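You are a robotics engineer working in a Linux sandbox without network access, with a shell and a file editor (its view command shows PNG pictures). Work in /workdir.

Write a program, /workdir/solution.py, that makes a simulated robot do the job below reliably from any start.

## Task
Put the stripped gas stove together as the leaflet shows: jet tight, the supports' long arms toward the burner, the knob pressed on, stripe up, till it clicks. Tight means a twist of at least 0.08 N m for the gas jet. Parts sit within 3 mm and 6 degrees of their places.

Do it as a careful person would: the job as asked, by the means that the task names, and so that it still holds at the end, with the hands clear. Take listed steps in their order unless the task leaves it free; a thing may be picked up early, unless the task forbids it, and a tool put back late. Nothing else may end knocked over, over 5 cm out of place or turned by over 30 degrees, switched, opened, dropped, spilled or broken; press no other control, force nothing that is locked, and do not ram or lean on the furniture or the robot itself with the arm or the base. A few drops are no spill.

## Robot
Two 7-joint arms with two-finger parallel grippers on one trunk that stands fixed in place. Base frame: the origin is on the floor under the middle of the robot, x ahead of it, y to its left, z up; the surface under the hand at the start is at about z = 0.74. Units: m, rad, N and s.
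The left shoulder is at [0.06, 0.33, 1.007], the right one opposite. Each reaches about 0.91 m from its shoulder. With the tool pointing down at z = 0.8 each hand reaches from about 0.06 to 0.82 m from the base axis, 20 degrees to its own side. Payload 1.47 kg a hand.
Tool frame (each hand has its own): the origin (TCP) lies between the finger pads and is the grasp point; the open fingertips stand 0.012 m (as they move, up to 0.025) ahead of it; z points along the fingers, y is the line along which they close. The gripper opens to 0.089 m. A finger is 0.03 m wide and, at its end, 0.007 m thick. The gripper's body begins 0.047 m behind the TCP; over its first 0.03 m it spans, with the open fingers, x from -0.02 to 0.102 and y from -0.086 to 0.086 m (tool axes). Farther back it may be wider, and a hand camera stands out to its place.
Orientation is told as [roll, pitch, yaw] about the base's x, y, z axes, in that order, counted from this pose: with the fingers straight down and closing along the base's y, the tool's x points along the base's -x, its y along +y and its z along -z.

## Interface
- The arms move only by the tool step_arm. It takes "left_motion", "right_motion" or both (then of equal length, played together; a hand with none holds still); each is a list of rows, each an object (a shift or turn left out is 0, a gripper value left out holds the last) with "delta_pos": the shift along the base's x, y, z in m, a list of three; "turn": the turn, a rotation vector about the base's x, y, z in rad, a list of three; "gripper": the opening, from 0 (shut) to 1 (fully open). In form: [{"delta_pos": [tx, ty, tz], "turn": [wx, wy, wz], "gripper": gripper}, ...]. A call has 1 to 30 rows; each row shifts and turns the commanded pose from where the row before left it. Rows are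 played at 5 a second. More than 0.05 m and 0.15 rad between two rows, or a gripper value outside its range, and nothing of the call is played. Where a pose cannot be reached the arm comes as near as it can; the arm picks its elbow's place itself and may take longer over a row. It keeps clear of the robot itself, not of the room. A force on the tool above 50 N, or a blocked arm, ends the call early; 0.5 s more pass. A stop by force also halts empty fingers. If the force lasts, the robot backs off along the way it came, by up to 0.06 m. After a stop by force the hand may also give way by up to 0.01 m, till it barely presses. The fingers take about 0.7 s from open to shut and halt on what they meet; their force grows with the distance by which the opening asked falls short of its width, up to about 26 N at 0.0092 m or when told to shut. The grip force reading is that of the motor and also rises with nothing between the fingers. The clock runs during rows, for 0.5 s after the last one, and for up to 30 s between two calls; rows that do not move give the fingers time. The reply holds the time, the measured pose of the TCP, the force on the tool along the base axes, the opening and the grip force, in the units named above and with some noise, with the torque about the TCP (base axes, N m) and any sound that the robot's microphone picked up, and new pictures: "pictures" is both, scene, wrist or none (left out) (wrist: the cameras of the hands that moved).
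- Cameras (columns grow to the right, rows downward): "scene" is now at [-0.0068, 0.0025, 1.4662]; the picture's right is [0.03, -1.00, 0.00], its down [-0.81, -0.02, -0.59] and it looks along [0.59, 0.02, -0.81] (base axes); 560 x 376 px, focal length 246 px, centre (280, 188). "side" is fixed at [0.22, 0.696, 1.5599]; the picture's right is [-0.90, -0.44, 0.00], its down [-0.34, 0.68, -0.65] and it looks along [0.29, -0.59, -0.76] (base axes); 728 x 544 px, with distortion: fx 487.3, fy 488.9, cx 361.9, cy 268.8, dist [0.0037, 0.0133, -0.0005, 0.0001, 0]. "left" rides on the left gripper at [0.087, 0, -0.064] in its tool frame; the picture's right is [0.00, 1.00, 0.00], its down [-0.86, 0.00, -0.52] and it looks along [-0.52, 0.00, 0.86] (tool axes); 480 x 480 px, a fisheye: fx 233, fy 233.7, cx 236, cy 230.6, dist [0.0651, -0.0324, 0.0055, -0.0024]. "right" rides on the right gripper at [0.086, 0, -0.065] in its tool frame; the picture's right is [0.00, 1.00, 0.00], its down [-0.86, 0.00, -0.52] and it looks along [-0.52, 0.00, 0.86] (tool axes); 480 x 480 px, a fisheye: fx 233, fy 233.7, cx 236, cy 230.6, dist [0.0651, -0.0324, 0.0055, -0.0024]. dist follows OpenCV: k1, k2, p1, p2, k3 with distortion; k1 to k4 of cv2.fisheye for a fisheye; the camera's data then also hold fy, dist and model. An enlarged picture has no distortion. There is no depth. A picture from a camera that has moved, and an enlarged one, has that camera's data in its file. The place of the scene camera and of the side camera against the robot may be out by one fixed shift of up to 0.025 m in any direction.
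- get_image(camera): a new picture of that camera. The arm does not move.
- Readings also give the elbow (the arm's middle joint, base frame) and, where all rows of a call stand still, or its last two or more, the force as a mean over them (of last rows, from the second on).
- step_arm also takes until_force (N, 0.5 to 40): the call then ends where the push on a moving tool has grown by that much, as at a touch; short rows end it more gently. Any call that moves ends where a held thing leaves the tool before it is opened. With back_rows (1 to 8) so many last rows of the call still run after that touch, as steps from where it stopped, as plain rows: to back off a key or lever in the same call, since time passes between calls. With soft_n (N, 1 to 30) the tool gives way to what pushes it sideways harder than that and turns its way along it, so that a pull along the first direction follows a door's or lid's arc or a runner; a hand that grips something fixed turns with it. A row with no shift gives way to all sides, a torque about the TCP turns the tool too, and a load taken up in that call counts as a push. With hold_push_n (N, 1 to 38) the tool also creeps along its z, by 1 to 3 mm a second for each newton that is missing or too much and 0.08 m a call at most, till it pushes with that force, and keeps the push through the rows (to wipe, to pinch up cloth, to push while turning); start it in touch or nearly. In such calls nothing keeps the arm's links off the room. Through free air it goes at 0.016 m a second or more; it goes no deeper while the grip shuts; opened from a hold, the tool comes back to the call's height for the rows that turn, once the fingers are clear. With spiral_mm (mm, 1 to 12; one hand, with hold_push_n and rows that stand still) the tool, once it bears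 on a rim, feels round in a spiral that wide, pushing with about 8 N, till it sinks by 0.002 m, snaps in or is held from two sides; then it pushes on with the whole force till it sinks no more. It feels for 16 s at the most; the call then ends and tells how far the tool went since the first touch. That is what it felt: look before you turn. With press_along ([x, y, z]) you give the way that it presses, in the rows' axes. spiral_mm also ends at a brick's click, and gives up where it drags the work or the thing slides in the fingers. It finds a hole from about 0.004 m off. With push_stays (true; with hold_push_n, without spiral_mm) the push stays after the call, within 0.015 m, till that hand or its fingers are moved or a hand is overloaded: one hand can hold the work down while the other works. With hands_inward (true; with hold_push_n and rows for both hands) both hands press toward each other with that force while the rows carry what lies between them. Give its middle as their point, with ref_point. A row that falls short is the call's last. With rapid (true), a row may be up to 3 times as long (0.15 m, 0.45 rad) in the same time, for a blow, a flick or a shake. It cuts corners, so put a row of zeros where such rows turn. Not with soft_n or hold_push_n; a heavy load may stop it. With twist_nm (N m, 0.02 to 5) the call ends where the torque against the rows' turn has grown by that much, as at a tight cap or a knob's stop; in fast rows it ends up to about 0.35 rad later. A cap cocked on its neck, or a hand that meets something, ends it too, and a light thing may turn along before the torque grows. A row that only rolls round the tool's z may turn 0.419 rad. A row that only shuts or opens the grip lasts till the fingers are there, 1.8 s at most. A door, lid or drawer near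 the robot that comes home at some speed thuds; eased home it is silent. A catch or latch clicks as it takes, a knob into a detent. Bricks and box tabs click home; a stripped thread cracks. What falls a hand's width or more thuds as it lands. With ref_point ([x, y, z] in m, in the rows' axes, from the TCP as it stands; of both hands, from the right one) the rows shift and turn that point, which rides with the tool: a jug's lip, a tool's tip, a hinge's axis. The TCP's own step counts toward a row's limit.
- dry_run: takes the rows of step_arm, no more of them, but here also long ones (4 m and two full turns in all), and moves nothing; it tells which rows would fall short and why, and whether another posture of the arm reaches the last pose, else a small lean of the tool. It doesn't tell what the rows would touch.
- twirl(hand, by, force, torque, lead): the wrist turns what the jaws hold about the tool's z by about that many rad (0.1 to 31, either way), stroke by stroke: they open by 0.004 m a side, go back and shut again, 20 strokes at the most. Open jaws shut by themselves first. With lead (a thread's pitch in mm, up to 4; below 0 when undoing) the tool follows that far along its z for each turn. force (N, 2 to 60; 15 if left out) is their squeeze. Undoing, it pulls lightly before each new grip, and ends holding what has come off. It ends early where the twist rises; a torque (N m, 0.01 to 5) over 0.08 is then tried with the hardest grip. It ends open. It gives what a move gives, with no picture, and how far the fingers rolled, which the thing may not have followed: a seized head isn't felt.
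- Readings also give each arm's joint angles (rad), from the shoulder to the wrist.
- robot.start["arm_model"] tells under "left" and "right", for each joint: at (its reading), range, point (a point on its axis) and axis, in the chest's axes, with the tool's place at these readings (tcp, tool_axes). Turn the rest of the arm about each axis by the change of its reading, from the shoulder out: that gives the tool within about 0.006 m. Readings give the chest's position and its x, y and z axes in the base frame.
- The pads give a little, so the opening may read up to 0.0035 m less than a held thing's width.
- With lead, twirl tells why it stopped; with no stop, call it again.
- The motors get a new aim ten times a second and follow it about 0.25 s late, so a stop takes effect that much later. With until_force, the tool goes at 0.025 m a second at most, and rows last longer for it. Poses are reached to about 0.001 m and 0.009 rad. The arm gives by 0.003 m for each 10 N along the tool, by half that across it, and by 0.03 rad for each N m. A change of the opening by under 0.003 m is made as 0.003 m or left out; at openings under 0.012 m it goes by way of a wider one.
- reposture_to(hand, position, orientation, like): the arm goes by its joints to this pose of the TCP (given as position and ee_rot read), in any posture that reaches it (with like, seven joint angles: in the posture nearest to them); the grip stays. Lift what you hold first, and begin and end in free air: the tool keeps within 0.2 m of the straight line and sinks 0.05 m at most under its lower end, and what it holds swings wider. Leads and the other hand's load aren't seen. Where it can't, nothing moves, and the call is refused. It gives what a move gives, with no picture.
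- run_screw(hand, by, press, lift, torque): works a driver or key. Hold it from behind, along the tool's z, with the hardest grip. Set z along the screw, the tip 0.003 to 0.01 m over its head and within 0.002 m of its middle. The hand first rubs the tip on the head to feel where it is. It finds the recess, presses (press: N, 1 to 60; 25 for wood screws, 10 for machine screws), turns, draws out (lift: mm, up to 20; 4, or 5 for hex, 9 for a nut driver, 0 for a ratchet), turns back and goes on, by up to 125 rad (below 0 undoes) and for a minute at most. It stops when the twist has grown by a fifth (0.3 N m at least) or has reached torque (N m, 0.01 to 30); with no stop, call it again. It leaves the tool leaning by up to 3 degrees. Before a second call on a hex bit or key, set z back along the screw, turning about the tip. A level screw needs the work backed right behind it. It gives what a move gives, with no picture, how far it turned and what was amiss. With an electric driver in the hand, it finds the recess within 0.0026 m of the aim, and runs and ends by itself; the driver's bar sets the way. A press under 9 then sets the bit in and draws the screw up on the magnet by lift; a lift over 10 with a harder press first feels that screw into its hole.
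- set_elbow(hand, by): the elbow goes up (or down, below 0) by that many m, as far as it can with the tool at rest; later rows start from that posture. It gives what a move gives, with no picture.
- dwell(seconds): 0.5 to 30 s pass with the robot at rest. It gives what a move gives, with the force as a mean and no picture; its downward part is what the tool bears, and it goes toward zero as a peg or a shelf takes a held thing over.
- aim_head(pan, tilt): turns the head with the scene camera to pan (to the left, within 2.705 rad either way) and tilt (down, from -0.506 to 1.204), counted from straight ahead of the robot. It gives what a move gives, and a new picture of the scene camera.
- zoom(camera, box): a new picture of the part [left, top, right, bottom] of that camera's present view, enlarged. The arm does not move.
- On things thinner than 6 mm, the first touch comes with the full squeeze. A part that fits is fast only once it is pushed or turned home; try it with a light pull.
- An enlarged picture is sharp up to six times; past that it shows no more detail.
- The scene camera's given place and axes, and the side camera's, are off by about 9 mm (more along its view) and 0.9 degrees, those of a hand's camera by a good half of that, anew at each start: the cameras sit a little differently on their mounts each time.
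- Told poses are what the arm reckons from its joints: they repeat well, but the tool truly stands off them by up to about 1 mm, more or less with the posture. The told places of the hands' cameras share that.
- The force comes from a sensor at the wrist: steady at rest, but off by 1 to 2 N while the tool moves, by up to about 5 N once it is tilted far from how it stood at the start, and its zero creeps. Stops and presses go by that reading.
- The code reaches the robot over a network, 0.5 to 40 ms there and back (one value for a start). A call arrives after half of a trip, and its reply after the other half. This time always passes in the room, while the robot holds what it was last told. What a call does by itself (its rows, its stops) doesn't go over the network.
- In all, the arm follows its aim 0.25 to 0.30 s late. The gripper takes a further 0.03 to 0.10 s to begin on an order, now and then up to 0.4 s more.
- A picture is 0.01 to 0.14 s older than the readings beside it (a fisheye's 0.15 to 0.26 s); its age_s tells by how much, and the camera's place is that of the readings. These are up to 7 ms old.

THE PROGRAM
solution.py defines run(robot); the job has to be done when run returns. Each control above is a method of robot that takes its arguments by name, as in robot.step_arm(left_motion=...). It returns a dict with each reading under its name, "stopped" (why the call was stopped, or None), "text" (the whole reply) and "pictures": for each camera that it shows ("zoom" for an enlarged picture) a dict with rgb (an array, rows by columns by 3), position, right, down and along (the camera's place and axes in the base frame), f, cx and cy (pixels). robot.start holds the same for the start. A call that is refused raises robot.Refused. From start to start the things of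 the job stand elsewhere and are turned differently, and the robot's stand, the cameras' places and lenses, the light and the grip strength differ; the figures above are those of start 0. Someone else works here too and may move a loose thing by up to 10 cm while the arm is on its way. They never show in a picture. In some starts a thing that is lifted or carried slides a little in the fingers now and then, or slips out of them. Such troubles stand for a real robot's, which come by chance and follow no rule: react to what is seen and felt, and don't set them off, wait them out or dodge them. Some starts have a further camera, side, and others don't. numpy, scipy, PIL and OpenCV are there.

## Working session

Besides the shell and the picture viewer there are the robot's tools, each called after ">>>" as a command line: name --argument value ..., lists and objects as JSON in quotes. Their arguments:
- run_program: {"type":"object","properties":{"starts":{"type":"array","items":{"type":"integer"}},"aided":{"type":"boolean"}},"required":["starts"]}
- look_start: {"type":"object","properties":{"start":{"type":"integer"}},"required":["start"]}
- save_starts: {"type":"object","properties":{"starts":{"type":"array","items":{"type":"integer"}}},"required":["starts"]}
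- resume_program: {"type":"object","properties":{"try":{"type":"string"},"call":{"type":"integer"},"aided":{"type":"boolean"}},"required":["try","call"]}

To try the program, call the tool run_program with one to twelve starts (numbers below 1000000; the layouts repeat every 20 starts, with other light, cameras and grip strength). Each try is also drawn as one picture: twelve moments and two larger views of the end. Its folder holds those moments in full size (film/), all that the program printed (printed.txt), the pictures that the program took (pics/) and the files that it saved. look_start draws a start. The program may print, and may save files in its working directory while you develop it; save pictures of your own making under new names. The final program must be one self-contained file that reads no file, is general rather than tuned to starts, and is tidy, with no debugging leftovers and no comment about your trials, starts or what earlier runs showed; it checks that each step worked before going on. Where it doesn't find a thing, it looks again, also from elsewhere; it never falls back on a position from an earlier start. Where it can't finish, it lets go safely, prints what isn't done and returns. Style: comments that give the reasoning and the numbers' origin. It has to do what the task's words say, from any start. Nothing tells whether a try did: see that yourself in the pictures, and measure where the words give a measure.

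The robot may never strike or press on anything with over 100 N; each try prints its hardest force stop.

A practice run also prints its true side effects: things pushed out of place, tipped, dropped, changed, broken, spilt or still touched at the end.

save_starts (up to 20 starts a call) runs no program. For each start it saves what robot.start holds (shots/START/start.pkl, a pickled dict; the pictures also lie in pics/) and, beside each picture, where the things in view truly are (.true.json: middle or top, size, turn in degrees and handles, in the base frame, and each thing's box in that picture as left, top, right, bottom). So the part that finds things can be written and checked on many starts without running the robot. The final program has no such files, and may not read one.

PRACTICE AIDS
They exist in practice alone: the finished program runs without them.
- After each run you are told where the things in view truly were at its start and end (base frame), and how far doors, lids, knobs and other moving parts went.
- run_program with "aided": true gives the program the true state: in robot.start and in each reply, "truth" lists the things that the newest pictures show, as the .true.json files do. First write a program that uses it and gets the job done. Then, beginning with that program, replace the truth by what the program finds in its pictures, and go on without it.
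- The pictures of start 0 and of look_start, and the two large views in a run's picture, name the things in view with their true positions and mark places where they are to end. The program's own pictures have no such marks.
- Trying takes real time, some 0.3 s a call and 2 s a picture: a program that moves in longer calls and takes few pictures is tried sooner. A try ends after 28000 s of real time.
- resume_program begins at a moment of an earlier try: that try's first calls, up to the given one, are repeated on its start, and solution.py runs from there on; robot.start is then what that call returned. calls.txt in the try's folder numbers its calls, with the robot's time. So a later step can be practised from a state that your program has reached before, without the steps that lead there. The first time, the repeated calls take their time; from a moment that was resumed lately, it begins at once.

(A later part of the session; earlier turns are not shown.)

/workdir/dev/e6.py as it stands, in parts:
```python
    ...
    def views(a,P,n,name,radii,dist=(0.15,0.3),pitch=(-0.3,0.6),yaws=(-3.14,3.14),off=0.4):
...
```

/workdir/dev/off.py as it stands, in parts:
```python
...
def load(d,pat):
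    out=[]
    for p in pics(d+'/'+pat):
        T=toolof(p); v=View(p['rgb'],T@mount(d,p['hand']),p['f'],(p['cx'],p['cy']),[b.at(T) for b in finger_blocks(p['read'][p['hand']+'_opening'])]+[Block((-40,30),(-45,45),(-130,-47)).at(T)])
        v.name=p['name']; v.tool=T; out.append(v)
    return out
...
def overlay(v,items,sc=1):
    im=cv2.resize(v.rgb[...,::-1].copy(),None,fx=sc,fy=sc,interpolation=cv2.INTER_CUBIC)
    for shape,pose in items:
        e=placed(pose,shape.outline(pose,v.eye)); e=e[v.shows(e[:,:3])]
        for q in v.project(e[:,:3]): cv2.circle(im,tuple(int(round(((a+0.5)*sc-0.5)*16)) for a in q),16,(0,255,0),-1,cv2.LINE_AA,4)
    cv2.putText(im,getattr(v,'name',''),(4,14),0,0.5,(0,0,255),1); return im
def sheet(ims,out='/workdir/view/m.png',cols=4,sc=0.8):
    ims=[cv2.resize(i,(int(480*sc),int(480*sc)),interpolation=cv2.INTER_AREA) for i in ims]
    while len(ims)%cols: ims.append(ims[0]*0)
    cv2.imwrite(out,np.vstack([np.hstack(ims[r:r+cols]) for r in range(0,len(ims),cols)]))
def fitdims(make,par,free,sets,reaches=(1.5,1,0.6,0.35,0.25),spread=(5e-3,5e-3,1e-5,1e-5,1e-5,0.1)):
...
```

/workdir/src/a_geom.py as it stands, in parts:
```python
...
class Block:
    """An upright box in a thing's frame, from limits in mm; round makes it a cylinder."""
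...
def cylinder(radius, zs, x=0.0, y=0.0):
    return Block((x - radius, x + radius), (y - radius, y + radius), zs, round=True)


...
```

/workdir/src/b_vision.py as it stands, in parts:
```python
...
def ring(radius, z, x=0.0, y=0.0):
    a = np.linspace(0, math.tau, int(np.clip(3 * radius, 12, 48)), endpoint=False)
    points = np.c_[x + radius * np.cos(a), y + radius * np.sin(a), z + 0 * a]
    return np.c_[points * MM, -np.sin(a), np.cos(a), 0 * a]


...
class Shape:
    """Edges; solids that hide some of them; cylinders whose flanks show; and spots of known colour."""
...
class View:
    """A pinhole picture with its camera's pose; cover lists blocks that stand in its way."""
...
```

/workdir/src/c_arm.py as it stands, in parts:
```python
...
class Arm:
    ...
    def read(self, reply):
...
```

```bash
cd /workdir; ls; ls runs | tail -20; ls runs/021_start120 | head -80; cat runs/021_start120/log.txt | cut -c1-230 | sed -n 1,400p | grep -v "^\[[0-9]* [0-9]*\]  fit .*\(LEAFLET\|RACK\)" | tail -90
```

```text
dev
pics
runs
shots
solution.py
src
start0
truth_all.txt
view
009_start105
009_start106
009_start107
009_start108
009_start109
010_start108
011_start108
012_start108
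013_start108
014_start108
015_start108
016_start108
017_start108
018_start108
019_start108
020_start108
021_start120
021_start121
021_start122
021_start123
calls.txt
f_001_STOVE.pkl
f_002_LEAFLET.pkl
f_003_PAN.pkl
f_004_COVER.pkl
f_005_RACK.pkl
f_006_RACK.pkl
f_007_CROWN.pkl
f_008_CROWN.pkl
f_009_IGNITER.pkl
f_010_JET.pkl
f_011_RACK.pkl
f_012_KNOB.pkl
f_013_CAP.pkl
f_014_CUP.pkl
f_015_SUPPORT.pkl
f_016_SUPPORT.pkl
f_017_SUPPORT.pkl
f_018_SUPPORT.pkl
f_019_JET.pkl
f_020_JET.pkl
f_021_JET.pkl
f_022_JET.pkl
f_023_JET.pkl
f_024_STOVE.pkl
f_025_JET.pkl
f_026_JET.pkl
f_027_JET.pkl
f_028_IGNITER.pkl
f_029_IGNITER.pkl
f_030_IGNITER.pkl
f_031_IGNITER.pkl
f_032_STOVE.pkl
f_033_IGNITER.pkl
f_034_IGNITER.pkl
f_035_IGNITER.pkl
f_036_PAN.pkl
f_037_PAN.pkl
f_038_PAN.pkl
f_039_PAN.pkl
f_040_STOVE.pkl
film
film.png
log.txt
o_001_STOVE_0.jpg
o_001_STOVE_1.jpg
o_002_LEAFLET_0.jpg
o_003_PAN_0.jpg
o_003_PAN_1.jpg
o_004_COVER_0.jpg
o_004_COVER_1.jpg
o_005_RACK_0.jpg
o_006_RACK_0.jpg
o_007_CROWN_0.jpg
o_008_CROWN_0.jpg
o_009_IGNITER_0.jpg
o_010_JET_0.jpg
o_011_RACK_0.jpg
o_012_KNOB_0.jpg
o_013_CAP_0.jpg
o_014_CUP_0.jpg
o_015_SUPPORT_0.jpg
o_016_SUPPORT_0.jpg
o_017_SUPPORT_0.jpg
o_018_SUPPORT_0.jpg
o_019_JET_0.jpg
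o_020_JET_0.jpg
o_021_JET_0.jpg
o_021_JET_1.jpg
o_022_JET_0.jpg
o_023_JET_0.jpg
o_024_STOVE_0.jpg
o_024_STOVE_1.jpg
o_025_JET_0.jpg
o_026_JET_0.jpg
o_027_JET_0.jpg
o_028_IGNITER_0.jpg
o_029_IGNITER_0.jpg
o_029_IGNITER_1.jpg
o_030_IGNITER_0.jpg
[100 104] travel left [521.7  81.5 833.6] q [ 0.48  0.33  0.01  2.03 -0.02  0.75  0.09] err 0.6
[101 104]  fit 025_JET 0.72 (520.6 82.2 804.0 | -0.1 -0.2 36.0) d [-0.18  0.07 -0.17] T [0.522, 0.081, 0.814] y-58.0 t2 z0.805
[101 104]  fit 026_JET 0.70 (520.7 82.1 804.1 | -0.2 -0.2 36.0) d [-0.38  0.15 -0.45] T [0.522, 0.081, 0.814] y-58.0 t2 z0.805
[101 104]   held jet (-2.1 -0.0 29.5 | -155.6 89.5 -2.1) open 15.6 F [ 0.5  0.5 -0.1]
[104 108] step_arm {'until_force': 4} | stopped in row 6 (left hand): the force on the tool changed by as much as was asked; the commanded pose now lies on the row's line, as far along as the tool got
[104 108]   press True (4,) short [ 0.25 -0.44 12.96] F [0.1 0.7 0.5] M [-0.1   0.03  0.  ]
[105 109] step_arm {'until_force': 7} | stopped in row 6 (left hand): the force on the tool changed by as much as was asked; the commanded pose now lies on the row's line, as far along as the tool got
[105 109]   press True (7,) short [ 0.45 -0.54 12.86] F [0.  0.8 0.6] M [-0.1   0.03  0.  ]
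[109 114] step_arm {'until_force': 4} | stopped in row 7 (left hand): the force on the tool changed by as much as was asked; the commanded pose now lies on the row's line, as far along as the tool got
[109 114]   press True (4,) short [-0.23  0.57 12.26] F [0.6 0.9 0.6] M [-0.05  0.16  0.01]
[110 115] step_arm {'until_force': 7} | stopped in row 5 (left hand): the force on the tool changed by as much as was asked; the commanded pose now lies on the row's line, as far along as the tool got
[110 115]   press True (7,) short [-0.33  0.77 12.16] F [0.4 0.9 0.9] M [-0.04  0.13  0.  ]
[114 120] step_arm {'until_force': 4} | stopped in row 6 (left hand): the force on the tool changed by as much as was asked; the commanded pose now lies on the row's line, as far along as the tool got
[114 120]   press True (4,) short [-0.06 -0.32 12.76] F [0.6 0.2 0.4] M [-0.04  0.07  0.  ]
[115 122] step_arm {'until_force': 7} | stopped in row 6 (left hand): the force on the tool changed by as much as was asked; the commanded pose now lies on the row's line, as far along as the tool got
[115 122]   press True (7,) short [-0.06 -0.32 12.66] F [0.4 0.6 0.5] M [-0.07  0.08  0.  ]
[119 126] step_arm {'until_force': 4} | stopped in row 8 (left hand): the force on the tool changed by as much as was asked; the commanded pose now lies on the row's line, as far along as the tool got
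[119 126]   press True (4,) short [ 0.13 -0.15 12.56] F [0.8 0.4 0.5] M [-0.07  0.1   0.  ]
[120 128] step_arm {'until_force': 7} | stopped in row 5 (left hand): the force on the tool changed by as much as was asked; the commanded pose now lies on the row's line, as far along as the tool got
[120 128]   press True (7,) short [ 0.13 -0.25 12.56] F [0.7 0.4 0.6] M [-0.06  0.13  0.  ]
[124 132] step_arm {'until_force': 4} | stopped in row 9 (left hand): the force on the tool changed by as much as was asked; the commanded pose now lies on the row's line, as far along as the tool got
[124 132]   press True (4,) short [-0.24 -0.26 11.46] F [0.2 0.6 0.5] M [-0.05  0.11  0.  ]
[124 132]   seated jet (1.2 -0.7 6.5 | 0.0 0.0 -150.2)
[125 133]   grip 28.0 -> 28.1 F [0.6 0.3 0.4]
[127 163] twirl {'hand': 'left', 'by': 8} | fingers rolled: 7.994 / strokes: 4
[129 191] twirl {'hand': 'left', 'by': 8} | fingers rolled: 7.994 / strokes: 4
[131 228] twirl {'hand': 'left', 'by': 8} | fingers rolled: 7.994 / strokes: 4
[133 242] twirl {'hand': 'left', 'by': 8} | fingers rolled: 0.716 / strokes: 2 / stopped: the twist at the wrist rose to the torque asked for
[134 243]   grip 28.0 -> 28.1 F [0.6 0.7 0.3]
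[137 245]  fit 027_JET 0.83 (519.1 82.3 770.0 | -0.0 0.0 35.9) d [-0.01  0.13 -0.04] T [0.52, 0.082, 0.779] y-52.0 t0 z0.77
[137 245]   result jet (1.0 -0.2 -0.0 | -0.0 -0.0 -150.0)
[137 245] ===== igniter
[138 246]   grip 26.0 -> 24.7 F [0.4 0.1 0. ]
[141 250] travel left [364.9 329.9 873.4] q [-0.33 -0.46  0.34  2.75  0.2   0.84 -1.99] err 0.6
[142 250]  fit 028_IGNITER 0.91 (363.6 330.9 748.0 | 0.0 0.0 0.0) d [0.01 0.23 0.  ] T [0.364, 0.331, 0.78] y-95.0 t0 z0.748
[144 254]   press False (6, 0.004) short [-0.14 -0.44 -0.02] F [0.6 0.5 0.6] M [-0.08  0.1   0.01]
[146 255]  fit 029_IGNITER 0.83 (363.7 331.0 748.0 | 0.0 0.0 -0.6) d [ 0.02  0.02 -0.05] T [0.364, 0.331, 0.78] y-95.0 t0 z0.748
[147 256]   grip 0.0 -> 12.0 F [0.5 0.4 0.6]
[149 257]  fit 030_IGNITER 0.70 (363.6 331.0 748.0 | 0.1 -0.0 -0.6) d [-0.14  0.09  0.09] T [0.364, 0.331, 0.781] y-95.0 t0 z0.748
[149 257]  fit 031_IGNITER 0.70 (364.6 334.5 747.2 | 2.1 -0.6 -0.6) d [-0.23 -0.57 -0.13] T [0.364, 0.331, 0.781] y-95.0 t0 z0.748
[149 257]   held igniter (-0.6 0.2 55.1 | -110.5 141.8 -0.3) open 12.0 F [0.6 0.4 0.7]
[150 259]   vantage stove [0. 0. 0.]
[152 263] reposture_to {'hand': 'left'} | 
[154 266] travel left [479.3  78.1 861.2] q [ 0.49  0.2   0.06  2.12 -0.01  0.83 -1.95] err 0.4
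[156 266]  fit 032_STOVE 0.90 (519.3 82.3 739.7 | -0.0 -0.0 -173.9) d [ 0.25  0.19 -0.37] T [0.498, 0.086, 0.779] y-174.0 t0 z0.74
[158 268] travel left [478.3  77.1 860.7] q [ 0.49  0.2   0.06  2.12 -0.01  0.83 -1.94] err 0.6
[159 268]  fit 033_IGNITER 0.73 (478.2 77.4 805.6 | 0.0 0.3 -38.8) d [-0.11 -0.18 -0.  ] T [0.479, 0.077, 0.838] y-133.0 t0 z0.806
[159 268]  fit 034_IGNITER 0.73 (478.2 77.4 805.6 | 0.0 0.3 -38.8) d [-0.11 -0.18 -0.  ] T [0.479, 0.077, 0.838] y-133.0 t0 z0.806
[159 268]   held igniter (-0.4 0.1 55.1 | -110.6 142.0 -0.1) open 12.0 F [0.5 0.3 0.1]
[162 275] step_arm {'until_force': 4} | stopped in row 25 (left hand): the force on the tool changed by as much as was asked; the commanded pose now lies on the row's line, as far along as the tool got
[162 275]   press True (4,) short [-0.22  0.06  5.31] F [0.3 0.5 0.8] M [-0.07  0.04  0.  ]
[162 275]   seated igniter (0.2 -0.1 0.3 | -0.0 0.0 135.0)
[163 276]   grip 26.0 -> 25.5 F [0.3 0.4 0.6]
[166 278]  fit 035_IGNITER 0.91 (478.3 77.9 761.7 | -0.0 0.0 -38.9) d [-0.2  -0.02 -0.05] T [0.479, 0.078, 0.794] y-133.0 t0 z0.762
[166 278]   result igniter (0.2 -0.0 -0.0 | -0.0 0.0 134.9)
[166 278] ===== drip pan
[167 280]   grip 63.2 -> 63.7 F [0.6 0.4 0. ]
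[170 286] travel left [605.  431.8 835.6] q [ 0.1   0.45 -0.32  1.85  0.18  0.86 -1.32] err 0.5
[172 286]  fit 036_PAN 0.85 (604.8 432.6 740.2 | -0.1 -0.0 -87.7) d [ 0.25 -0.28  0.18] T [0.605, 0.433, 0.754] y-88.0 t0 z0.74
[174 289]   press False (6, 0.004) short [-0.07 -0.05 -0.18] F [0.4 0.3 0.5] M [-0.05  0.06  0.  ]
[177 290]  fit 037_PAN 0.83 (604.8 432.6 740.4 | -0.2 -0.0 -87.7) d [0.07 0.03 0.26] T [0.605, 0.433, 0.754] y-88.0 t0 z0.74
[178 292]   grip 0.0 -> 49.9 F [-0.4  0.1  0.1]
[180 293]  fit 038_PAN 0.72 (605.3 432.4 740.5 | -0.4 0.0 -87.6) d [ 0.42 -0.26  0.07] T [0.605, 0.433, 0.754] y-88.0 t0 z0.74
[180 293]  fit 039_PAN 0.71 (605.3 432.5 740.4 | -0.4 0.0 -87.6) d [ 0.56 -0.52  0.38] T [0.605, 0.433, 0.754] y-88.0 t0 z0.74
[180 293]   held drip pan (0.5 -0.2 26.0 | 173.7 46.1 -0.4) open 49.9 F [-1.   0.3  2.5]
[181 294]   vantage stove [-80.   0.   0.]
[184 301] travel left [439.1  83.3 878. ] q [ 0.44  0.06  0.14  2.25 -0.01  0.83 -1.93] err 0.6
[186 301]  fit 040_STOVE 0.00 (526.4 84.8 739.7 | -0.0 -0.0 -176.6) d [0. 0. 0.] T [0.498, 0.086, 0.779] y-174.0 t0 z0.74
[191 309] travel left [604.7 433.2 796.5] q [ 0.06  0.52 -0.27  1.89  0.19  0.76 -1.33] err 0.5
[192 314] step_arm {'until_force': 4} | stopped in row 19 (left hand): the force on the tool changed by as much as was asked; the commanded pose now lies on the row's line, as far along as the tool got
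[192 314]   press True (4, 0.002) short [ 0.29 -0.43 10.44] F [ 0.2  0.1 -1. ] M [0.04 0.18 0.03]
[193 315]   grip 63.2 -> 62.9 F [ 0.4  0.3 -0.1]
[196 318]   grip 88.8 -> 88.9 F [0.3 0.4 0.2]
[198 320]   grip 88.8 -> 88.9 F [ 0.8 -0.1 -0.1]
[200 325] reposture_to {'hand': 'left'} | 
[202 326] travel left [ 299.7  500.5 1080. ] q [-0.94 -0.97  0.01  2.6   0.45  1.22 -1.03] err 0.6
[204 328] travel right [ 300.1 -450.1 1080.3] q [-0.74 -1.13  0.    2.67  0.36  1.22 -0.8 ] err 0.3
[207 328] END stripped gas stove[0.498, 0.086, 0.779] y-174.0 t0 z[0.74, 0.818]
[207 328] END spark igniter[0.479, 0.078, 0.794] y-133.0 t0 z[0.762, 0.827]
[207 328] END drip pan[0.605, 0.433, 0.754] y-88.0 t0 z[0.74, 0.767]
[207 328] END burner cup[0.735, -0.249, 0.766] y24.0 t0 z[0.74, 0.791]
[207 328] END burner crown[0.375, 0.466, 0.756] y-95.0 t0 z[0.748, 0.764]
[207 328] END burner cap[0.566, -0.394, 0.748] y-78.0 t0 z[0.74, 0.757]
[207 328] END canister bay cover[0.543, -0.129, 0.753] y-90.0 t0 z[0.74, 0.766]
[207 328] END pan support[0.463, -0.253, 0.775] y-82.0 t0 z[0.748, 0.803]
[207 328] END pan support[0.503, -0.248, 0.775] y-82.0 t0 z[0.748, 0.803]
[207 328] END pan support[0.542, -0.242, 0.775] y-82.0 t0 z[0.748, 0.803]
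[207 328] END pan support[0.582, -0.237, 0.775] y-82.0 t0 z[0.748, 0.803]
[207 328] END gas jet[0.52, 0.082, 0.779] y-52.0 t0 z[0.77, 0.788]
[207 328] END gas knob[0.387, -0.246, 0.768] y-70.0 t90 z[0.749, 0.788]
```

View /workdir/start0/pics/000_side.png

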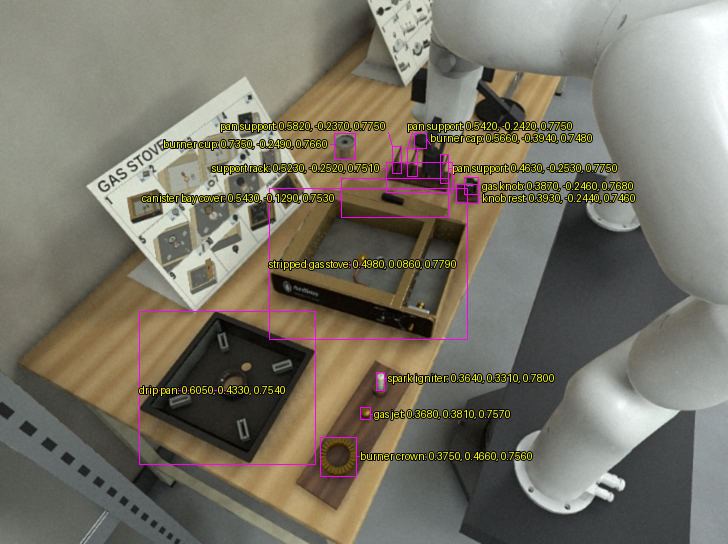

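```bash
cd /workdir; for s in 120 121 122 123; do echo "--- $s"; awk '/===== jet/{p=1} /twirl/{p=0} p' runs/021_start$s/log.txt | grep -v step_arm | cut -c1-200 | head -24; done; cat dev/off.py
```

```text
--- 120
[74 71] ===== jet
[75 74]   grip 28.0 -> 27.6 F [0.8 0.5 0. ]
[77 78] reposture_to {'hand': 'right'} | 
[79 80] travel right [ 300.2 -449.8 1080.4] q [-0.74 -1.13  0.    2.67  0.36  1.23 -0.8 ] err 0.5
[82 85] travel left [368.6 379.5 846.1] q [-0.33 -0.34  0.18  2.76  0.1   0.72 -1.28] err 0.6
[83 85]  fit 019_JET 0.93 (367.7 380.8 748.1 | -0.0 0.0 -0.0) d [-0.03 -0.09  0.07] T [0.368, 0.381, 0.757] y-95.0 t0 z0.748
[83 85]  fit 020_JET 0.37 (365.9 384.9 740.1 | -0.0 -0.0 0.3) d [-0.2  -0.12  0.1 ] T [0.368, 0.381, 0.757] y-95.0 t0 z0.748
[85 89]   press False (6, 0.004) short [-0.28 -0.4   0.14] F [0.3 0.1 0.5] M [-0.02  0.05  0.01]
[87 90]  fit 021_JET 0.83 (367.7 380.9 748.0 | -0.0 0.0 -0.0) d [ 0.01  0.07 -0.08] T [0.368, 0.381, 0.757] y-95.0 t0 z0.748
[88 91]   grip 0.0 -> 15.6 F [0.2 0.1 0.5]
[90 92]  fit 022_JET 0.68 (367.0 381.8 747.4 | 0.9 0.5 0.0) d [-0.57  1.02 -0.6 ] T [0.368, 0.381, 0.757] y-94.0 t0 z0.748
[90 92]  fit 023_JET 0.80 (366.7 382.2 747.1 | 1.4 0.8 0.0) d [-0.07  0.2  -0.52] T [0.368, 0.381, 0.757] y-94.0 t0 z0.748
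[90 92]   held jet (-1.9 -0.0 29.4 | -155.6 89.5 -2.2) open 15.6 F [0.2 0.  0.5]
[91 93]   vantage stove [-40.   0.   0.]
[93 98] reposture_to {'hand': 'left'} | 
[95 100] travel left [481.1  81.3 833.1] q [ 0.52  0.24  0.02  2.17 -0.02  0.71  0.14] err 0.5
[97 100]  fit 024_STOVE 0.83 (520.1 82.1 740.1 | -0.0 -0.1 -174.1) d [-0.21  0.06  0.18] T [0.498, 0.086, 0.779] y-174.0 t0 z0.74
[100 104] travel left [521.7  81.5 833.6] q [ 0.48  0.33  0.01  2.03 -0.02  0.75  0.09] err 0.6
[101 104]  fit 025_JET 0.72 (520.6 82.2 804.0 | -0.1 -0.2 36.0) d [-0.18  0.07 -0.17] T [0.522, 0.081, 0.814] y-58.0 t2 z0.805
[101 104]  fit 026_JET 0.70 (520.7 82.1 804.1 | -0.2 -0.2 36.0) d [-0.38  0.15 -0.45] T [0.522, 0.081, 0.814] y-58.0 t2 z0.805
[101 104]   held jet (-2.1 -0.0 29.5 | -155.6 89.5 -2.1) open 15.6 F [ 0.5  0.5 -0.1]
[104 108]   press True (4,) short [ 0.25 -0.44 12.96] F [0.1 0.7 0.5] M [-0.1   0.03  0.  ]
[105 109]   press True (7,) short [ 0.45 -0.54 12.86] F [0.  0.8 0.6] M [-0.1   0.03  0.  ]
[109 114]   press True (4,) short [-0.23  0.57 12.26] F [0.6 0.9 0.6] M [-0.05  0.16  0.01]
--- 121
[119 140] ===== jet
[120 142]   grip 28.0 -> 27.6 F [0.1 0.5 0.5]
[122 147] reposture_to {'hand': 'right'} | 
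[124 149] travel right [ 300.  -450.3 1080.2] q [-0.74 -1.13 -0.    2.67  0.36  1.22 -0.8 ] err 0.4
[126 154] reposture_to {'hand': 'left'} | 
[128 156] travel left [311.6 501.5 838.2] q [-0.59 -0.34 -0.01  2.8   0.    0.68  0.44] err 0.5
[129 156]  fit 018_JET 0.92 (313.3 501.4 748.1 | -0.0 -0.0 -0.0) d [-0.18 -0.08  0.06] T [0.314, 0.502, 0.757] y-87.0 t0 z0.748
[129 156]  fit 019_JET 0.30 (311.6 497.4 740.0 | 0.0 -0.0 -0.0) d [-0.04  0.02  0.05] T [0.314, 0.502, 0.757] y-87.0 t0 z0.748
[131 160]   press False (6, 0.004) short [ 0.56 -0.33 -0.05] F [0.2 0.7 0.2] M [-0.1   0.04  0.01]
[133 161]  fit 020_JET 0.78 (313.2 500.9 747.2 | -0.0 -0.0 2.8) d [-0.17 -0.49 -0.9 ] T [0.314, 0.502, 0.757] y-87.0 t0 z0.748
[134 162]   grip 0.0 -> 15.6 F [0.  0.7 0.2]
[136 163]  fit 021_JET 0.72 (313.5 500.1 747.1 | -1.0 0.6 2.8) d [-0.27 -0.56 -0.08] T [0.314, 0.502, 0.757] y-88.0 t0 z0.748
[136 163]  fit 022_JET 0.75 (313.3 499.7 746.9 | -1.6 1.0 2.8) d [ 0.11  0.03 -0.28] T [0.314, 0.502, 0.757] y-88.0 t0 z0.748
[136 163]   held jet (-1.1 0.0 29.0 | 157.4 86.4 1.4) open 15.6 F [0.1 0.5 0.1]
[137 164]   vantage stove [  0. -40.   0.]
[139 170] reposture_to {'hand': 'left'} | 
[141 172] travel left [486.5 170.5 832.8] q [ 0.2   0.16  0.17  2.27 -0.07  0.71  1.68] err 0.5
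[143 172]  fit 023_STOVE 0.87 (486.7 210.9 739.9 | -0.0 -0.0 -89.7) d [0.57 0.34 0.46] T [0.481, 0.19, 0.779] y-90.0 t0 z0.74
[146 176] travel left [486.4 211.5 832.7] q [ 0.15  0.12  0.13  2.33 -0.04  0.7   1.58] err 0.4
[147 176]  fit 024_JET 0.68 (486.2 210.5 803.3 | -0.3 0.0 15.3) d [-0.07 -0.31 -0.32] T [0.487, 0.212, 0.814] y-76.0 t1 z0.804
[147 176]  fit 025_JET 0.72 (486.2 210.5 803.2 | -0.3 0.0 15.3) d [ 0.03 -0.05 -0.03] T [0.487, 0.212, 0.814] y-76.0 t1 z0.804
[147 176]   held jet (-1.4 0.1 29.3 | 157.3 86.4 1.5) open 15.6 F [-0.1  0.5  0.1]
[150 180]   press True (4,) short [ 0.34 -0.65 11.78] F [-0.2  0.2  0.6] M [-0.1   0.03  0.01]
[151 181]   press True (7,) short [ 0.04 -0.75 11.58] F [-0.5  0.   0.6] M [-0.11  0.03 -0.01]
--- 122
[73 71] ===== jet
[74 74]   grip 28.0 -> 27.6 F [0.6 0.2 0.1]
[76 78] reposture_to {'hand': 'right'} | 
[78 80] travel right [ 300.3 -450.  1079.8] q [-0.74 -1.14 -0.    2.67  0.37  1.22 -0.8 ] err 0.4
[81 85] travel left [334.7 478.6 846.1] q [-0.44 -0.33 -0.06  2.76 -0.03  0.71 -1.51] err 0.1
[82 85]  fit 018_JET 0.90 (335.1 478.3 748.1 | 0.0 0.0 0.0) d [-0.06  0.11  0.1 ] T [0.335, 0.478, 0.757] y-98.0 t0 z0.748
[82 85]  fit 019_JET 0.42 (333.1 481.9 740.0 | 0.0 -0.0 -0.0) d [ 0.16 -0.15  0.02] T [0.335, 0.478, 0.757] y-98.0 t0 z0.748
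[84 89]   press False (6, 0.004) short [-0.24  0.02 -0.49] F [ 0.2 -0.2  0. ] M [0.03 0.03 0.  ]
[86 90]  fit 020_JET 0.82 (335.2 478.5 747.9 | 0.0 0.0 -0.0) d [ 0.01  0.17 -0.23] T [0.335, 0.478, 0.757] y-98.0 t0 z0.748
[87 91]   grip 0.0 -> 16.0 F [0.2 0.1 0.4]
[89 92]  fit 021_JET 0.78 (334.8 479.7 747.3 | 1.0 0.7 -0.0) d [-0.57  1.15 -0.61] T [0.335, 0.478, 0.757] y-98.0 t1 z0.748
[89 92]  fit 022_JET 0.80 (334.7 479.8 747.3 | 1.4 1.0 -0.0) d [-0.12  0.39 -0.63] T [0.335, 0.478, 0.757] y-98.0 t1 z0.748
[89 92]   held jet (-1.0 -0.1 28.4 | -155.5 89.6 -1.8) open 16.0 F [ 0.1 -0.1  0.4]
[90 93]   vantage stove [0. 0. 0.]
[93 99] travel left [486.7 209.5 832.6] q [-0.02  0.13  0.29  2.32 -0.02  0.7  -1.56] err 0.7
[95 99]  fit 023_STOVE 0.86 (487.1 210.6 740.1 | -0.0 0.0 -90.0) d [-0.16  0.29  0.21] T [0.481, 0.19, 0.779] y-90.0 t0 z0.74
[97 101] travel left [486.3 210.4 832.3] q [-0.02  0.12  0.29  2.33 -0.01  0.7  -1.56] err 0.6
[98 101]  fit 024_JET 0.80 (486.6 210.9 803.6 | -0.1 0.1 -45.2) d [ 0.07  0.3  -0.23] T [0.486, 0.21, 0.814] y-143.0 t2 z0.805
[98 101]  fit 025_JET 0.80 (486.6 210.9 803.6 | -0.1 0.1 -45.2) d [ 0.07  0.3  -0.23] T [0.486, 0.21, 0.814] y-143.0 t2 z0.805
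[98 101]   held jet (-1.3 -0.1 28.7 | -155.5 89.6 -2.2) open 16.0 F [0.4 0.1 0. ]
[101 106]   press True (4,) short [0.13 0.9  8.02] F [ 0.5  0.8 -0.3] M [0.   0.02 0.01]
[101 106]   seated jet (-0.9 0.1 3.0 | -0.0 0.1 45.3)
[102 107]   grip 28.0 -> 27.9 F [0.  0.1 0.3]
[194 331] ===== jet
--- 123
[78 71] ===== jet
[79 74]   grip 28.0 -> 27.6 F [ 0.   0.1 -0.6]
[81 78] reposture_to {'hand': 'right'} | 
[83 80] travel right [ 299.9 -449.6 1080.1] q [-0.74 -1.14 -0.    2.67  0.37  1.23 -0.8 ] err 0.4
[86 85] travel left [380.9 432.8 845.9] q [-0.46 -0.25  0.15  2.69  0.05  0.7  -1.13] err 0.6
[87 85]  fit 023_JET 0.93 (381.6 433.9 748.1 | -0.0 0.0 -0.0) d [ 0.17 -0.35  0.12] T [0.382, 0.434, 0.757] y-84.0 t0 z0.748
[87 85]  fit 024_JET 0.44 (379.2 437.1 740.1 | -0.0 -0.0 0.0) d [ 0.6  -0.2   0.11] T [0.382, 0.434, 0.757] y-84.0 t0 z0.748
[89 88]   press False (6, 0.004) short [ 0.26 -0.17  0.39] F [-0.1  0.1 -0.3] M [-0.01  0.01  0.  ]
[91 89]  fit 025_JET 0.70 (381.4 434.3 747.2 | 0.0 0.0 0.7) d [-0.21  0.42 -0.9 ] T [0.382, 0.434, 0.757] y-84.0 t0 z0.748
[92 90]   grip 0.0 -> 16.1 F [-0.2  0.2  0. ]
[94 91]  fit 026_JET 0.80 (381.1 434.5 747.1 | 0.8 0.7 0.7) d [-0.24  0.3  -0.06] T [0.382, 0.433, 0.757] y-83.0 t0 z0.748
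[94 91]  fit 027_JET 0.85 (381.0 434.6 747.1 | 1.1 1.0 0.7) d [ 0.15 -0.08 -0.18] T [0.382, 0.433, 0.757] y-83.0 t0 z0.748
[94 91]   held jet (-1.2 -0.0 29.3 | -165.5 69.9 -1.7) open 16.1 F [-0.1  0.1  0.2]
[95 93]   vantage stove [0. 0. 0.]
[97 98] reposture_to {'hand': 'left'} | 
[99 100] travel left [536.  159.8 833.2] q [ 0.32  0.29  0.02  2.08  0.02  0.76 -1.26] err 0.5
[101 100]  fit 028_STOVE 0.80 (536.5 161.6 740.3 | -0.0 0.0 -89.7) d [-0.41 -0.41  0.64] T [0.531, 0.14, 0.779] y-90.0 t0 z0.74
[103 102] travel left [536.8 161.  834. ] q [ 0.32  0.29  0.02  2.08  0.02  0.76 -1.26] err 0.4
[104 102]  fit 029_JET 0.76 (536.8 161.8 804.5 | 0.2 0.2 -44.9) d [-0.    0.21 -0.15] T [0.537, 0.16, 0.814] y-129.0 t1 z0.805
[104 102]  fit 030_JET 0.78 (536.9 162.2 804.2 | 0.4 0.3 -44.9) d [ 0.   -0.21  0.32] T [0.537, 0.16, 0.814] y-129.0 t1 z0.805
[104 102]   held jet (-1.4 -0.0 29.5 | -165.4 69.9 -2.0) open 16.1 F [-0.2 -0.2 -0.3]
[107 106]   press True (4,) short [0.24 0.92 8.04] F [0.1 0.7 0.2] M [0.04 0.01 0.02]
[107 106]   seated jet (-0.8 0.3 3.0 | -0.1 -0.2 44.8)
[108 107]   grip 28.0 -> 28.1 F [0.  0.1 0.1]
"offline: load saved pictures with the program's own classes"
import json,glob,pickle,os,time
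for _f in ('a_geom','b_vision','b1_colour','b2_parts'): exec(open('/workdir/src/%s.py'%_f).read())
np.set_printoptions(suppress=True,linewidth=200,precision=2)
def pic(path):
    d=json.load(open(path+'.json')); d['rgb']=cv2.imread(path+'.png')[...,::-1].copy(); d['name']=os.path.basename(path); return d
def pics(pat): return [pic(f[:-4]) for f in sorted(glob.glob(pat+'.png'))]
def toolof(d):
    h=d['hand']; r=d['read']; return frame(Rotation.from_euler('xyz',r[h+'_ee_rot']).as_matrix(),r[h+'_position'])@DOWN
_m={}
def mount(d,h):
    f=d+'/mount_%s.npy'%h
    if not os.path.exists(f):
        P=pics(d+'/fin_%s_*'%h); np.save(f,find_mount(P[:12])[0])
    return np.load(f)
def load(d,pat):
    out=[]
    for p in pics(d+'/'+pat):
        T=toolof(p); v=View(p['rgb'],T@mount(d,p['hand']),p['f'],(p['cx'],p['cy']),[b.at(T) for b in finger_blocks(p['read'][p['hand']+'_opening'])]+[Block((-40,30),(-45,45),(-130,-47)).at(T)])
        v.name=p['name']; v.tool=T; out.append(v)
    return out
def truthof(d):
    T={}
    for t in pickle.load(open(d+'/start.pkl','rb'))['truth']: T.setdefault(t['name'],[]).append(t)
    return T
def overlay(v,items,sc=1):
    im=cv2.resize(v.rgb[...,::-1].copy(),None,fx=sc,fy=sc,interpolation=cv2.INTER_CUBIC)
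    for shape,pose in items:
        e=placed(pose,shape.outline(pose,v.eye)); e=e[v.shows(e[:,:3])]
        for q in v.project(e[:,:3]): cv2.circle(im,tuple(int(round(((a+0.5)*sc-0.5)*16)) for a in q),16,(0,255,0),-1,cv2.LINE_AA,4)
    cv2.putText(im,getattr(v,'name',''),(4,14),0,0.5,(0,0,255),1); return im
def sheet(ims,out='/workdir/view/m.png',cols=4,sc=0.8):
    ims=[cv2.resize(i,(int(480*sc),int(480*sc)),interpolation=cv2.INTER_AREA) for i in ims]
    while len(ims)%cols: ims.append(ims[0]*0)
    cv2.imwrite(out,np.vstack([np.hstack(ims[r:r+cols]) for r in range(0,len(ims),cols)]))
def fitdims(make,par,free,sets,reaches=(1.5,1,0.6,0.35,0.25),spread=(5e-3,5e-3,1e-5,1e-5,1e-5,0.1)):
    "sets: list of [pose, views]; make(par)->Shape; joint fit of dims (mm) and poses"
    from scipy.optimize import least_squares
    par=dict(par); sp=np.array(spread); dof=np.where(sp>1e-4)[0]
    for reach in reaches:
        sh=make(par); obs=[]
        for k,(pose,views) in enumerate(sets):
            for v in views:
                eye=apply(inverse(pose),v.eye); e=np.vstack([sh.edges]+[b.flanks(eye) for b in sh.flanks]); ok=v.shows(apply(pose,e[:,:3]))
                for b in sh.solids+sh.flanks: ok&=~b.hides(eye,e[:,:3],-0.3*MM)
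                if ok.sum()<3: continue
                at,ac,f=v.nearest_edges(placed(pose,e[ok]),max(2,reach*MM/v.pixel(pose[:3,3])))
                obs.append((k,v,eye,np.where(ok)[0][f],at[f],ac[f],ok.sum()))
        def allp(s,eye): return np.vstack([s.edges]+[b.flanks(eye) for b in s.flanks])[:,:3]
        base=[allp(sh,o[2]) for o in obs]; D=[]
        for n in free:
            for eps in (1e-4,-1e-4):
                s2=make({**par,n:par[n]+eps}); d=[allp(s2,o[2]) for o in obs]
                if all(a.shape==b.shape for a,b in zip(d,base)): break
            D.append([((a-b)/eps)[o[3]] for a,b,o in zip(d,base,obs)])
        base=[b[o[3]] for b,o in zip(base,obs)]; D=[np.stack([d[i] for d in D],-1) for i in range(len(obs))]
        nf=len(free)
        def ps(x):
            o=[]
            for k,(pose,_) in enumerate(sets):
                c=np.zeros(6); c[dof]=x[nf+k*len(dof):nf+(k+1)*len(dof)]*MM
                o.append(frame(origin=pose[:3,3]+c[:3])@turn(c[3:])@frame(pose[:3,:3]))
            return o
        def res(x):
            P=ps(x)
            return np.concatenate([((v.project(apply(P[k],b+d@x[:nf]))-at)*ac).sum(1) for (k,v,_,_,at,ac,_),b,d in zip(obs,base,D)]+[x*0.3])
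        r=least_squares(res,np.zeros(nf+len(sets)*len(dof)),loss='cauchy',f_scale=max(0.7,reach*2),max_nfev=10)
        for n,x in zip(free,r.x): par[n]+=x
        for s,p in zip(sets,ps(r.x)): s[0]=p
    e=res(r.x); print('share %.2f med %.2f'%((np.abs(e)<1.5).sum()/sum(o[6] for o in obs),np.median(np.abs(e))),', '.join('%s=%.2f'%(k,par[k]) for k in free))
    return par
def rectify(v,plane,half,c=(0,0),tick=10,gain=1.0):
    "picture of the plane's x (right), y (up), 480 px for 2*half mm"
    t=(np.arange(480)+0.5)/240*half-half; xx,yy=np.meshgrid(t+c[0],-t+c[1])
    u=v.project(apply(plane,np.stack([xx,yy,0*xx],-1)*MM)).astype(np.float32)
    im=cv2.remap(v.rgb[...,::-1].copy(),u[...,0],u[...,1],cv2.INTER_CUBIC)
    im=(255*(im/255.)**(1/gain)).astype(np.uint8)
    for k in range(-400,401,tick):
        x=int((k-c[0]+half)/half*240); y=int((half-k+c[1])/half*240)
        for j in range(-400,401,tick):
            yj=int((half-j+c[1])/half*240)
            if 0<=x<480 and 0<=yj<480: cv2.circle(im,(x,yj),1,(255,255,0),-1)
        if 0<=x<480: cv2.putText(im,str(k),(x-8,475),0,0.35,(255,0,0),1)
        if 0<=y<480: cv2.putText(im,str(k),(1,y+4),0,0.35,(255,0,0),1)
    cv2.putText(im,v.name,(30,14),0,0.5,(0,0,255),1); return im
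UP=turn(X*math.pi/2)
def tpose(T,n,i=0,z=None):
    t=T[n][i]; return flat(*t['centre'][:2],t['foot_top_z'][0] if z is None else z,math.radians(t['yaw']))
def facing(vs,p,d):
    return sorted(vs,key=lambda v:-unit(v.eye-p[:3,3])@(p[:3,:3]@unit(np.array(d,float))))
def handcover(T,op): return [b.at(T) for b in finger_blocks(op)+[Block((-40,32),(-48,48),(-130,-47))]]
def startview(s,h,axes=None,f=300,size=760):
    st=pickle.load(open(f'/workdir/shots/{s}/start.pkl','rb')); p=st['pictures'][h]
    T=frame(Rotation.from_euler('xyz',st[h+'_ee_rot']).as_matrix(),st[h+'_position'])@DOWN
    cam=frame(np.array([p['right'],p['down'],p['along']]).T,p['position'])
    v=straightened(p,cam,np.array([[0,-1,0],[-1,0,0],[0,0,-1.]]) if axes is None else axes,f,size,handcover(T,OPEN)); v.name='%d %s'%(s,h); return v
NAMES={'stripped gas stove':STOVE,'gas jet':JET,'spark igniter':IGNITER,'drip pan':PAN,'burner cup':CUP,'burner crown':CROWN,'burner cap':CAP,'pan support':SUPPORT,'support rack':RACK,'canister bay cover':COVER,'gas knob':KNOB,'leaflet':LEAFLET}
def truepose(t):
    p=flat(*t['centre'][:2],t['foot_top_z'][0],math.radians(t['yaw'])); n=t['name']
    if n=='stripped gas stove': p=p@shift(-0.021,0.0058)
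    if n=='pan support': p=p@shift(0.007)
    if n=='gas knob': p=p@shift(0,0.0135); p[2,3]=t['centre'][2]
    if n=='leaflet': p=p@shift(0,-0.0965)
    return p
def alltruth(s):
    T={}
    for f in sorted(glob.glob(f'/workdir/shots/{s%20}/pics/*.true.json')):
        d=json.load(open(f)); d=d if isinstance(d,list) else d['things']
        for t in d:
            if t['name'] in NAMES: T[t['name'],tuple(t['centre'])]=t
    return [(t['name'],truepose(t)) for t in T.values()]
NADIR=np.array([[0,-1,0],[-1,0,0],[0,0,-1.]])
def surveyview(d,name,f=260,size=760):
    p=pic(d+'/'+name); T=toolof(p)
    v=straightened(p,T@mount(d,p['hand']),NADIR,f,size,handcover(T,OPEN)); v.name=d[-3:]+name; v.tool=T; return v
def runtruth(d):
    T={}
    for t in pickle.load(open(d+'/allt.pkl','rb'))+pickle.load(open(d+'/start.pkl','rb'))['truth']:
        if t['name'] in NAMES: T[t['name'],tuple(t['centre'])]=t
    return [(t['name'],truepose(t)) for t in T.values()]
```

```bash
cd /workdir; cat dev/mont.py; python3 dev/mont.py view/m.png 4 1 0 runs/021_start120/o_020_JET_0.jpg runs/021_start120/o_021_JET_1.jpg runs/021_start120/o_022_JET_0.jpg runs/021_start120/o_025_JET_0.jpg; python3 -c "
import cv2;print(cv2.imread('/workdir/view/m.png').shape)"
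```

```text
import sys,cv2,numpy as np,os
# usage: mont.py out cols scale rot files...
out,cols,sc,rot=sys.argv[1],int(sys.argv[2]),float(sys.argv[3]),int(sys.argv[4])
fs=sys.argv[5:]
ims=[]
for f in fs:
    i=cv2.imread(f)
    if rot: i=np.ascontiguousarray(i[::-1,::-1])
    if sc!=1: i=cv2.resize(i,None,fx=sc,fy=sc,interpolation=cv2.INTER_AREA if sc<1 else cv2.INTER_CUBIC)
    cv2.putText(i,os.path.basename(f)[:-4],(4,14),0,0.5,(0,0,255),1)
    ims.append(i)
h=max(i.shape[0] for i in ims); w=max(i.shape[1] for i in ims)
ims=[cv2.copyMakeBorder(i,0,h-i.shape[0],0,w-i.shape[1],0) for i in ims]
while len(ims)%cols: ims.append(ims[0]*0)
cv2.imwrite(out,np.vstack([np.hstack(ims[r:r+cols]) for r in range(0,len(ims),cols)]))
(480, 1920, 3)
```

View /workdir/view/m.png

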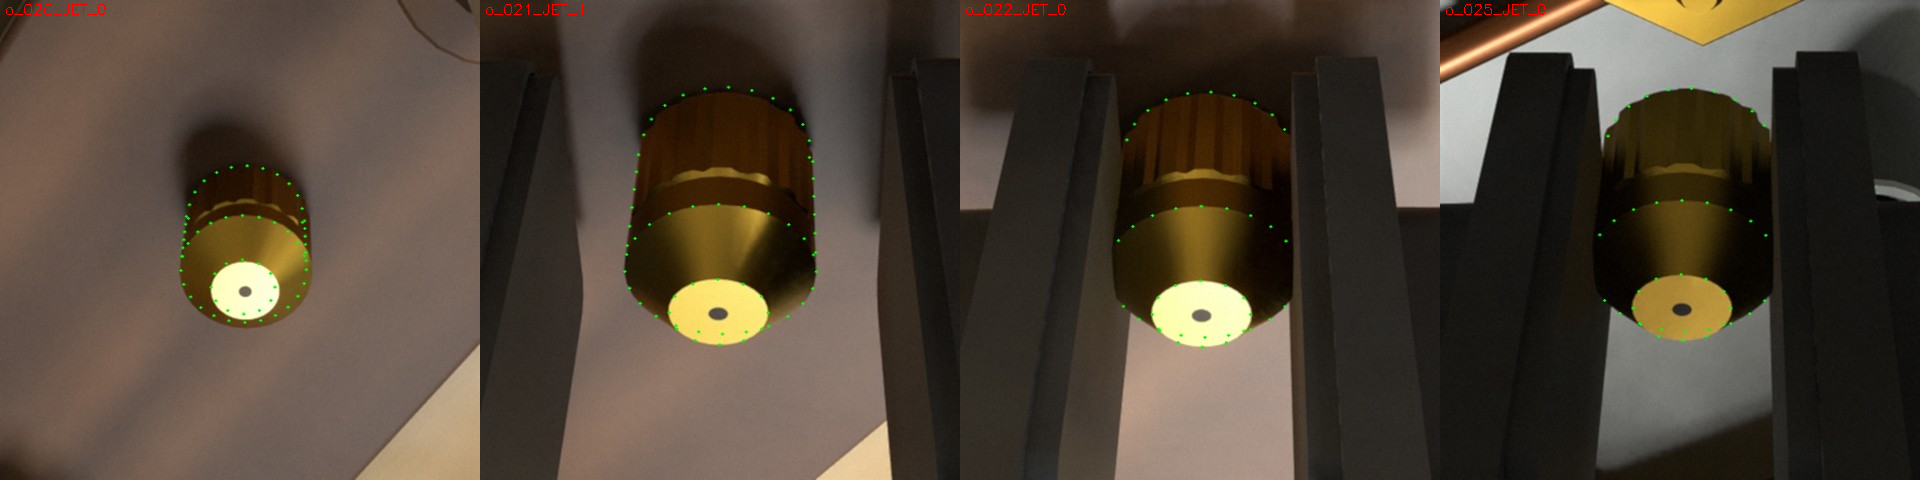

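```bash
cd /workdir; cat >> dev/off.py <<'EOF'
def loadfit(f):
    n,pose,p,spread,a,k,vs,tr=pickle.load(open(f,'rb')); views=[]
    for png,cam,fo,c,cov,valid in vs:
        bl=[]
        for bp,h,co in cov:
            b=Block((0,1),(0,1),(0,1)); b.pose,b.half,b.corner=bp,h,co; bl.append(b)
        v=View(cv2.imdecode(png,1),cam,fo,c,bl); v.valid=np.unpackbits(valid)[:v.valid.size].reshape(v.valid.shape).astype(bool); v.name=f.split('/')[-2][-3:]+f.split('/')[-1][1:-4]; views.append(v)
    return dict(kind=n,start=pose,pose=p,views=views,truth=tr,spread=spread)
EOF
cat > dev/t15.py <<'EOF'
exec(open('/workdir/dev/off.py').read())
sets=[]
for s,a,b in ((120,21,22),(121,20,21),(122,20,21),(123,25,26)):
    A=loadfit('/workdir/runs/021_start%d/f_%03d_JET.pkl'%(s,a)); 
    p=A['start'].copy(); sets.append([p,A['views']])
def make(p):
    return Shape([ring(p['r1'],p['z1']),ring(p['r2'],p['z2']),ring(p['r0'],0)],[cylinder(4,(0,18)),cylinder(6,(0,16))],[cylinder(p['rf'],(0,13.9))])
par=dict(r1=4,z1=18,r2=8,z2=13.9,r0=7.8,rf=8)
par=fitdims(make,par,list(par),sets,spread=(5e-3,5e-3,1e-3,1e-5,1e-5,1e-5))
for s in sets: print(s[0][:3,3]*1e3)
sh=make(par)
sheet([overlay(v,[(sh,s[0])]) for s in sets for v in s[1]])
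EOF
OMP_NUM_THREADS=1 python3 dev/t15.py; for s in 121 123; do grep -n -B12 -A6 "TROUBLE" runs/021_start$s/log.txt | cut -c1-200 | head -60; done
```

```text
share 0.89 med 0.44 r1=4.04, z1=16.99, r2=8.03, z2=12.93, r0=8.07, rf=7.99
[367.68 380.86 749.01]
[313.14 500.88 747.99]
[335.15 478.44 748.9 ]
[381.29 434.41 747.87]
102-[149 264]   result igniter (0.6 -0.2 -0.1 | -0.0 0.0 58.2)
103-[149 264] ===== drip pan
104-[150 265]   grip 63.2 -> 63.6 F [-0.2  0.2 -0.1]
105-[153 270] travel left [589.8 459.3 836.2] q [-0.02  0.42 -0.24  1.9   0.13  0.85 -1.73] err 0.3
106-[155 270]  fit 040_PAN 0.85 (590.4 460.5 740.2 | -0.1 0.0 -94.8) d [ 0.28 -0.02  0.25] T [0.59, 0.46, 0.754] y-95.0 t0 z0.74
107-[157 274]   press False (6, 0.004) short [0.2  0.03 0.45] F [-0.4  0.4  0. ] M [-0.05 -0.05  0.  ]
108-[160 275]  fit 041_PAN 0.81 (590.5 460.4 740.6 | -0.1 0.0 -94.8) d [ 0.13 -0.03  0.37] T [0.59, 0.46, 0.754] y-95.0 t0 z0.74
109-[161 277]   grip 0.0 -> 52.1 F [-0.3 -0.1  1.3]
110-[163 278]  fit 042_PAN 0.54 (590.5 459.9 741.2 | -0.3 -0.5 -94.7) d [ 0.04 -0.5   0.61] T [0.59, 0.46, 0.754] y-95.0 t0 z0.74
111-[163 278]  fit 043_PAN 0.51 (589.7 465.5 732.2 | -0.1 -0.1 -94.7) d [ 0.24 -0.12  0.58] T [0.59, 0.46, 0.754] y-95.0 t0 z0.74
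112-[163 278]   held drip pan (0.7 0.0 26.0 | -178.4 -23.3 1.1) open 52.1 F [-0.2  0.1 -0.3]
113-[164 280] step_arm {} | stopped in row 3 (left hand): the held thing left the tool; the commanded pose is now the measured one
114:[164 280] !!! TROUBLE Lost('the drip pan slipped from the fingers') [('left', array([590.1, 460.2, 837. ]), 0.0), ('right', array([ 299.9, -449.6, 1080.1]), 0.0888)]
115-[167 283]   grip 88.8 -> 88.8 F [-0.3  0.2 -0.2]
116-[169 285]   grip 88.8 -> 88.8 F [0.9 0.5 0.1]
117-[172 285]      now stripped gas stove[0.53, 0.14, 0.779] y-90.0 t0 z[0.74, 0.818]
118-[172 285]      now spark igniter[0.535, 0.119, 0.794] y-113.0 t0 z[0.762, 0.827]
119-[172 285]      now drip pan[0.591, 0.46, 0.754] y-95.0 t0 z[0.74, 0.767]
120-[172 285]      now burner cup[0.699, -0.354, 0.766] y-131.0 t0 z[0.74, 0.791]
```

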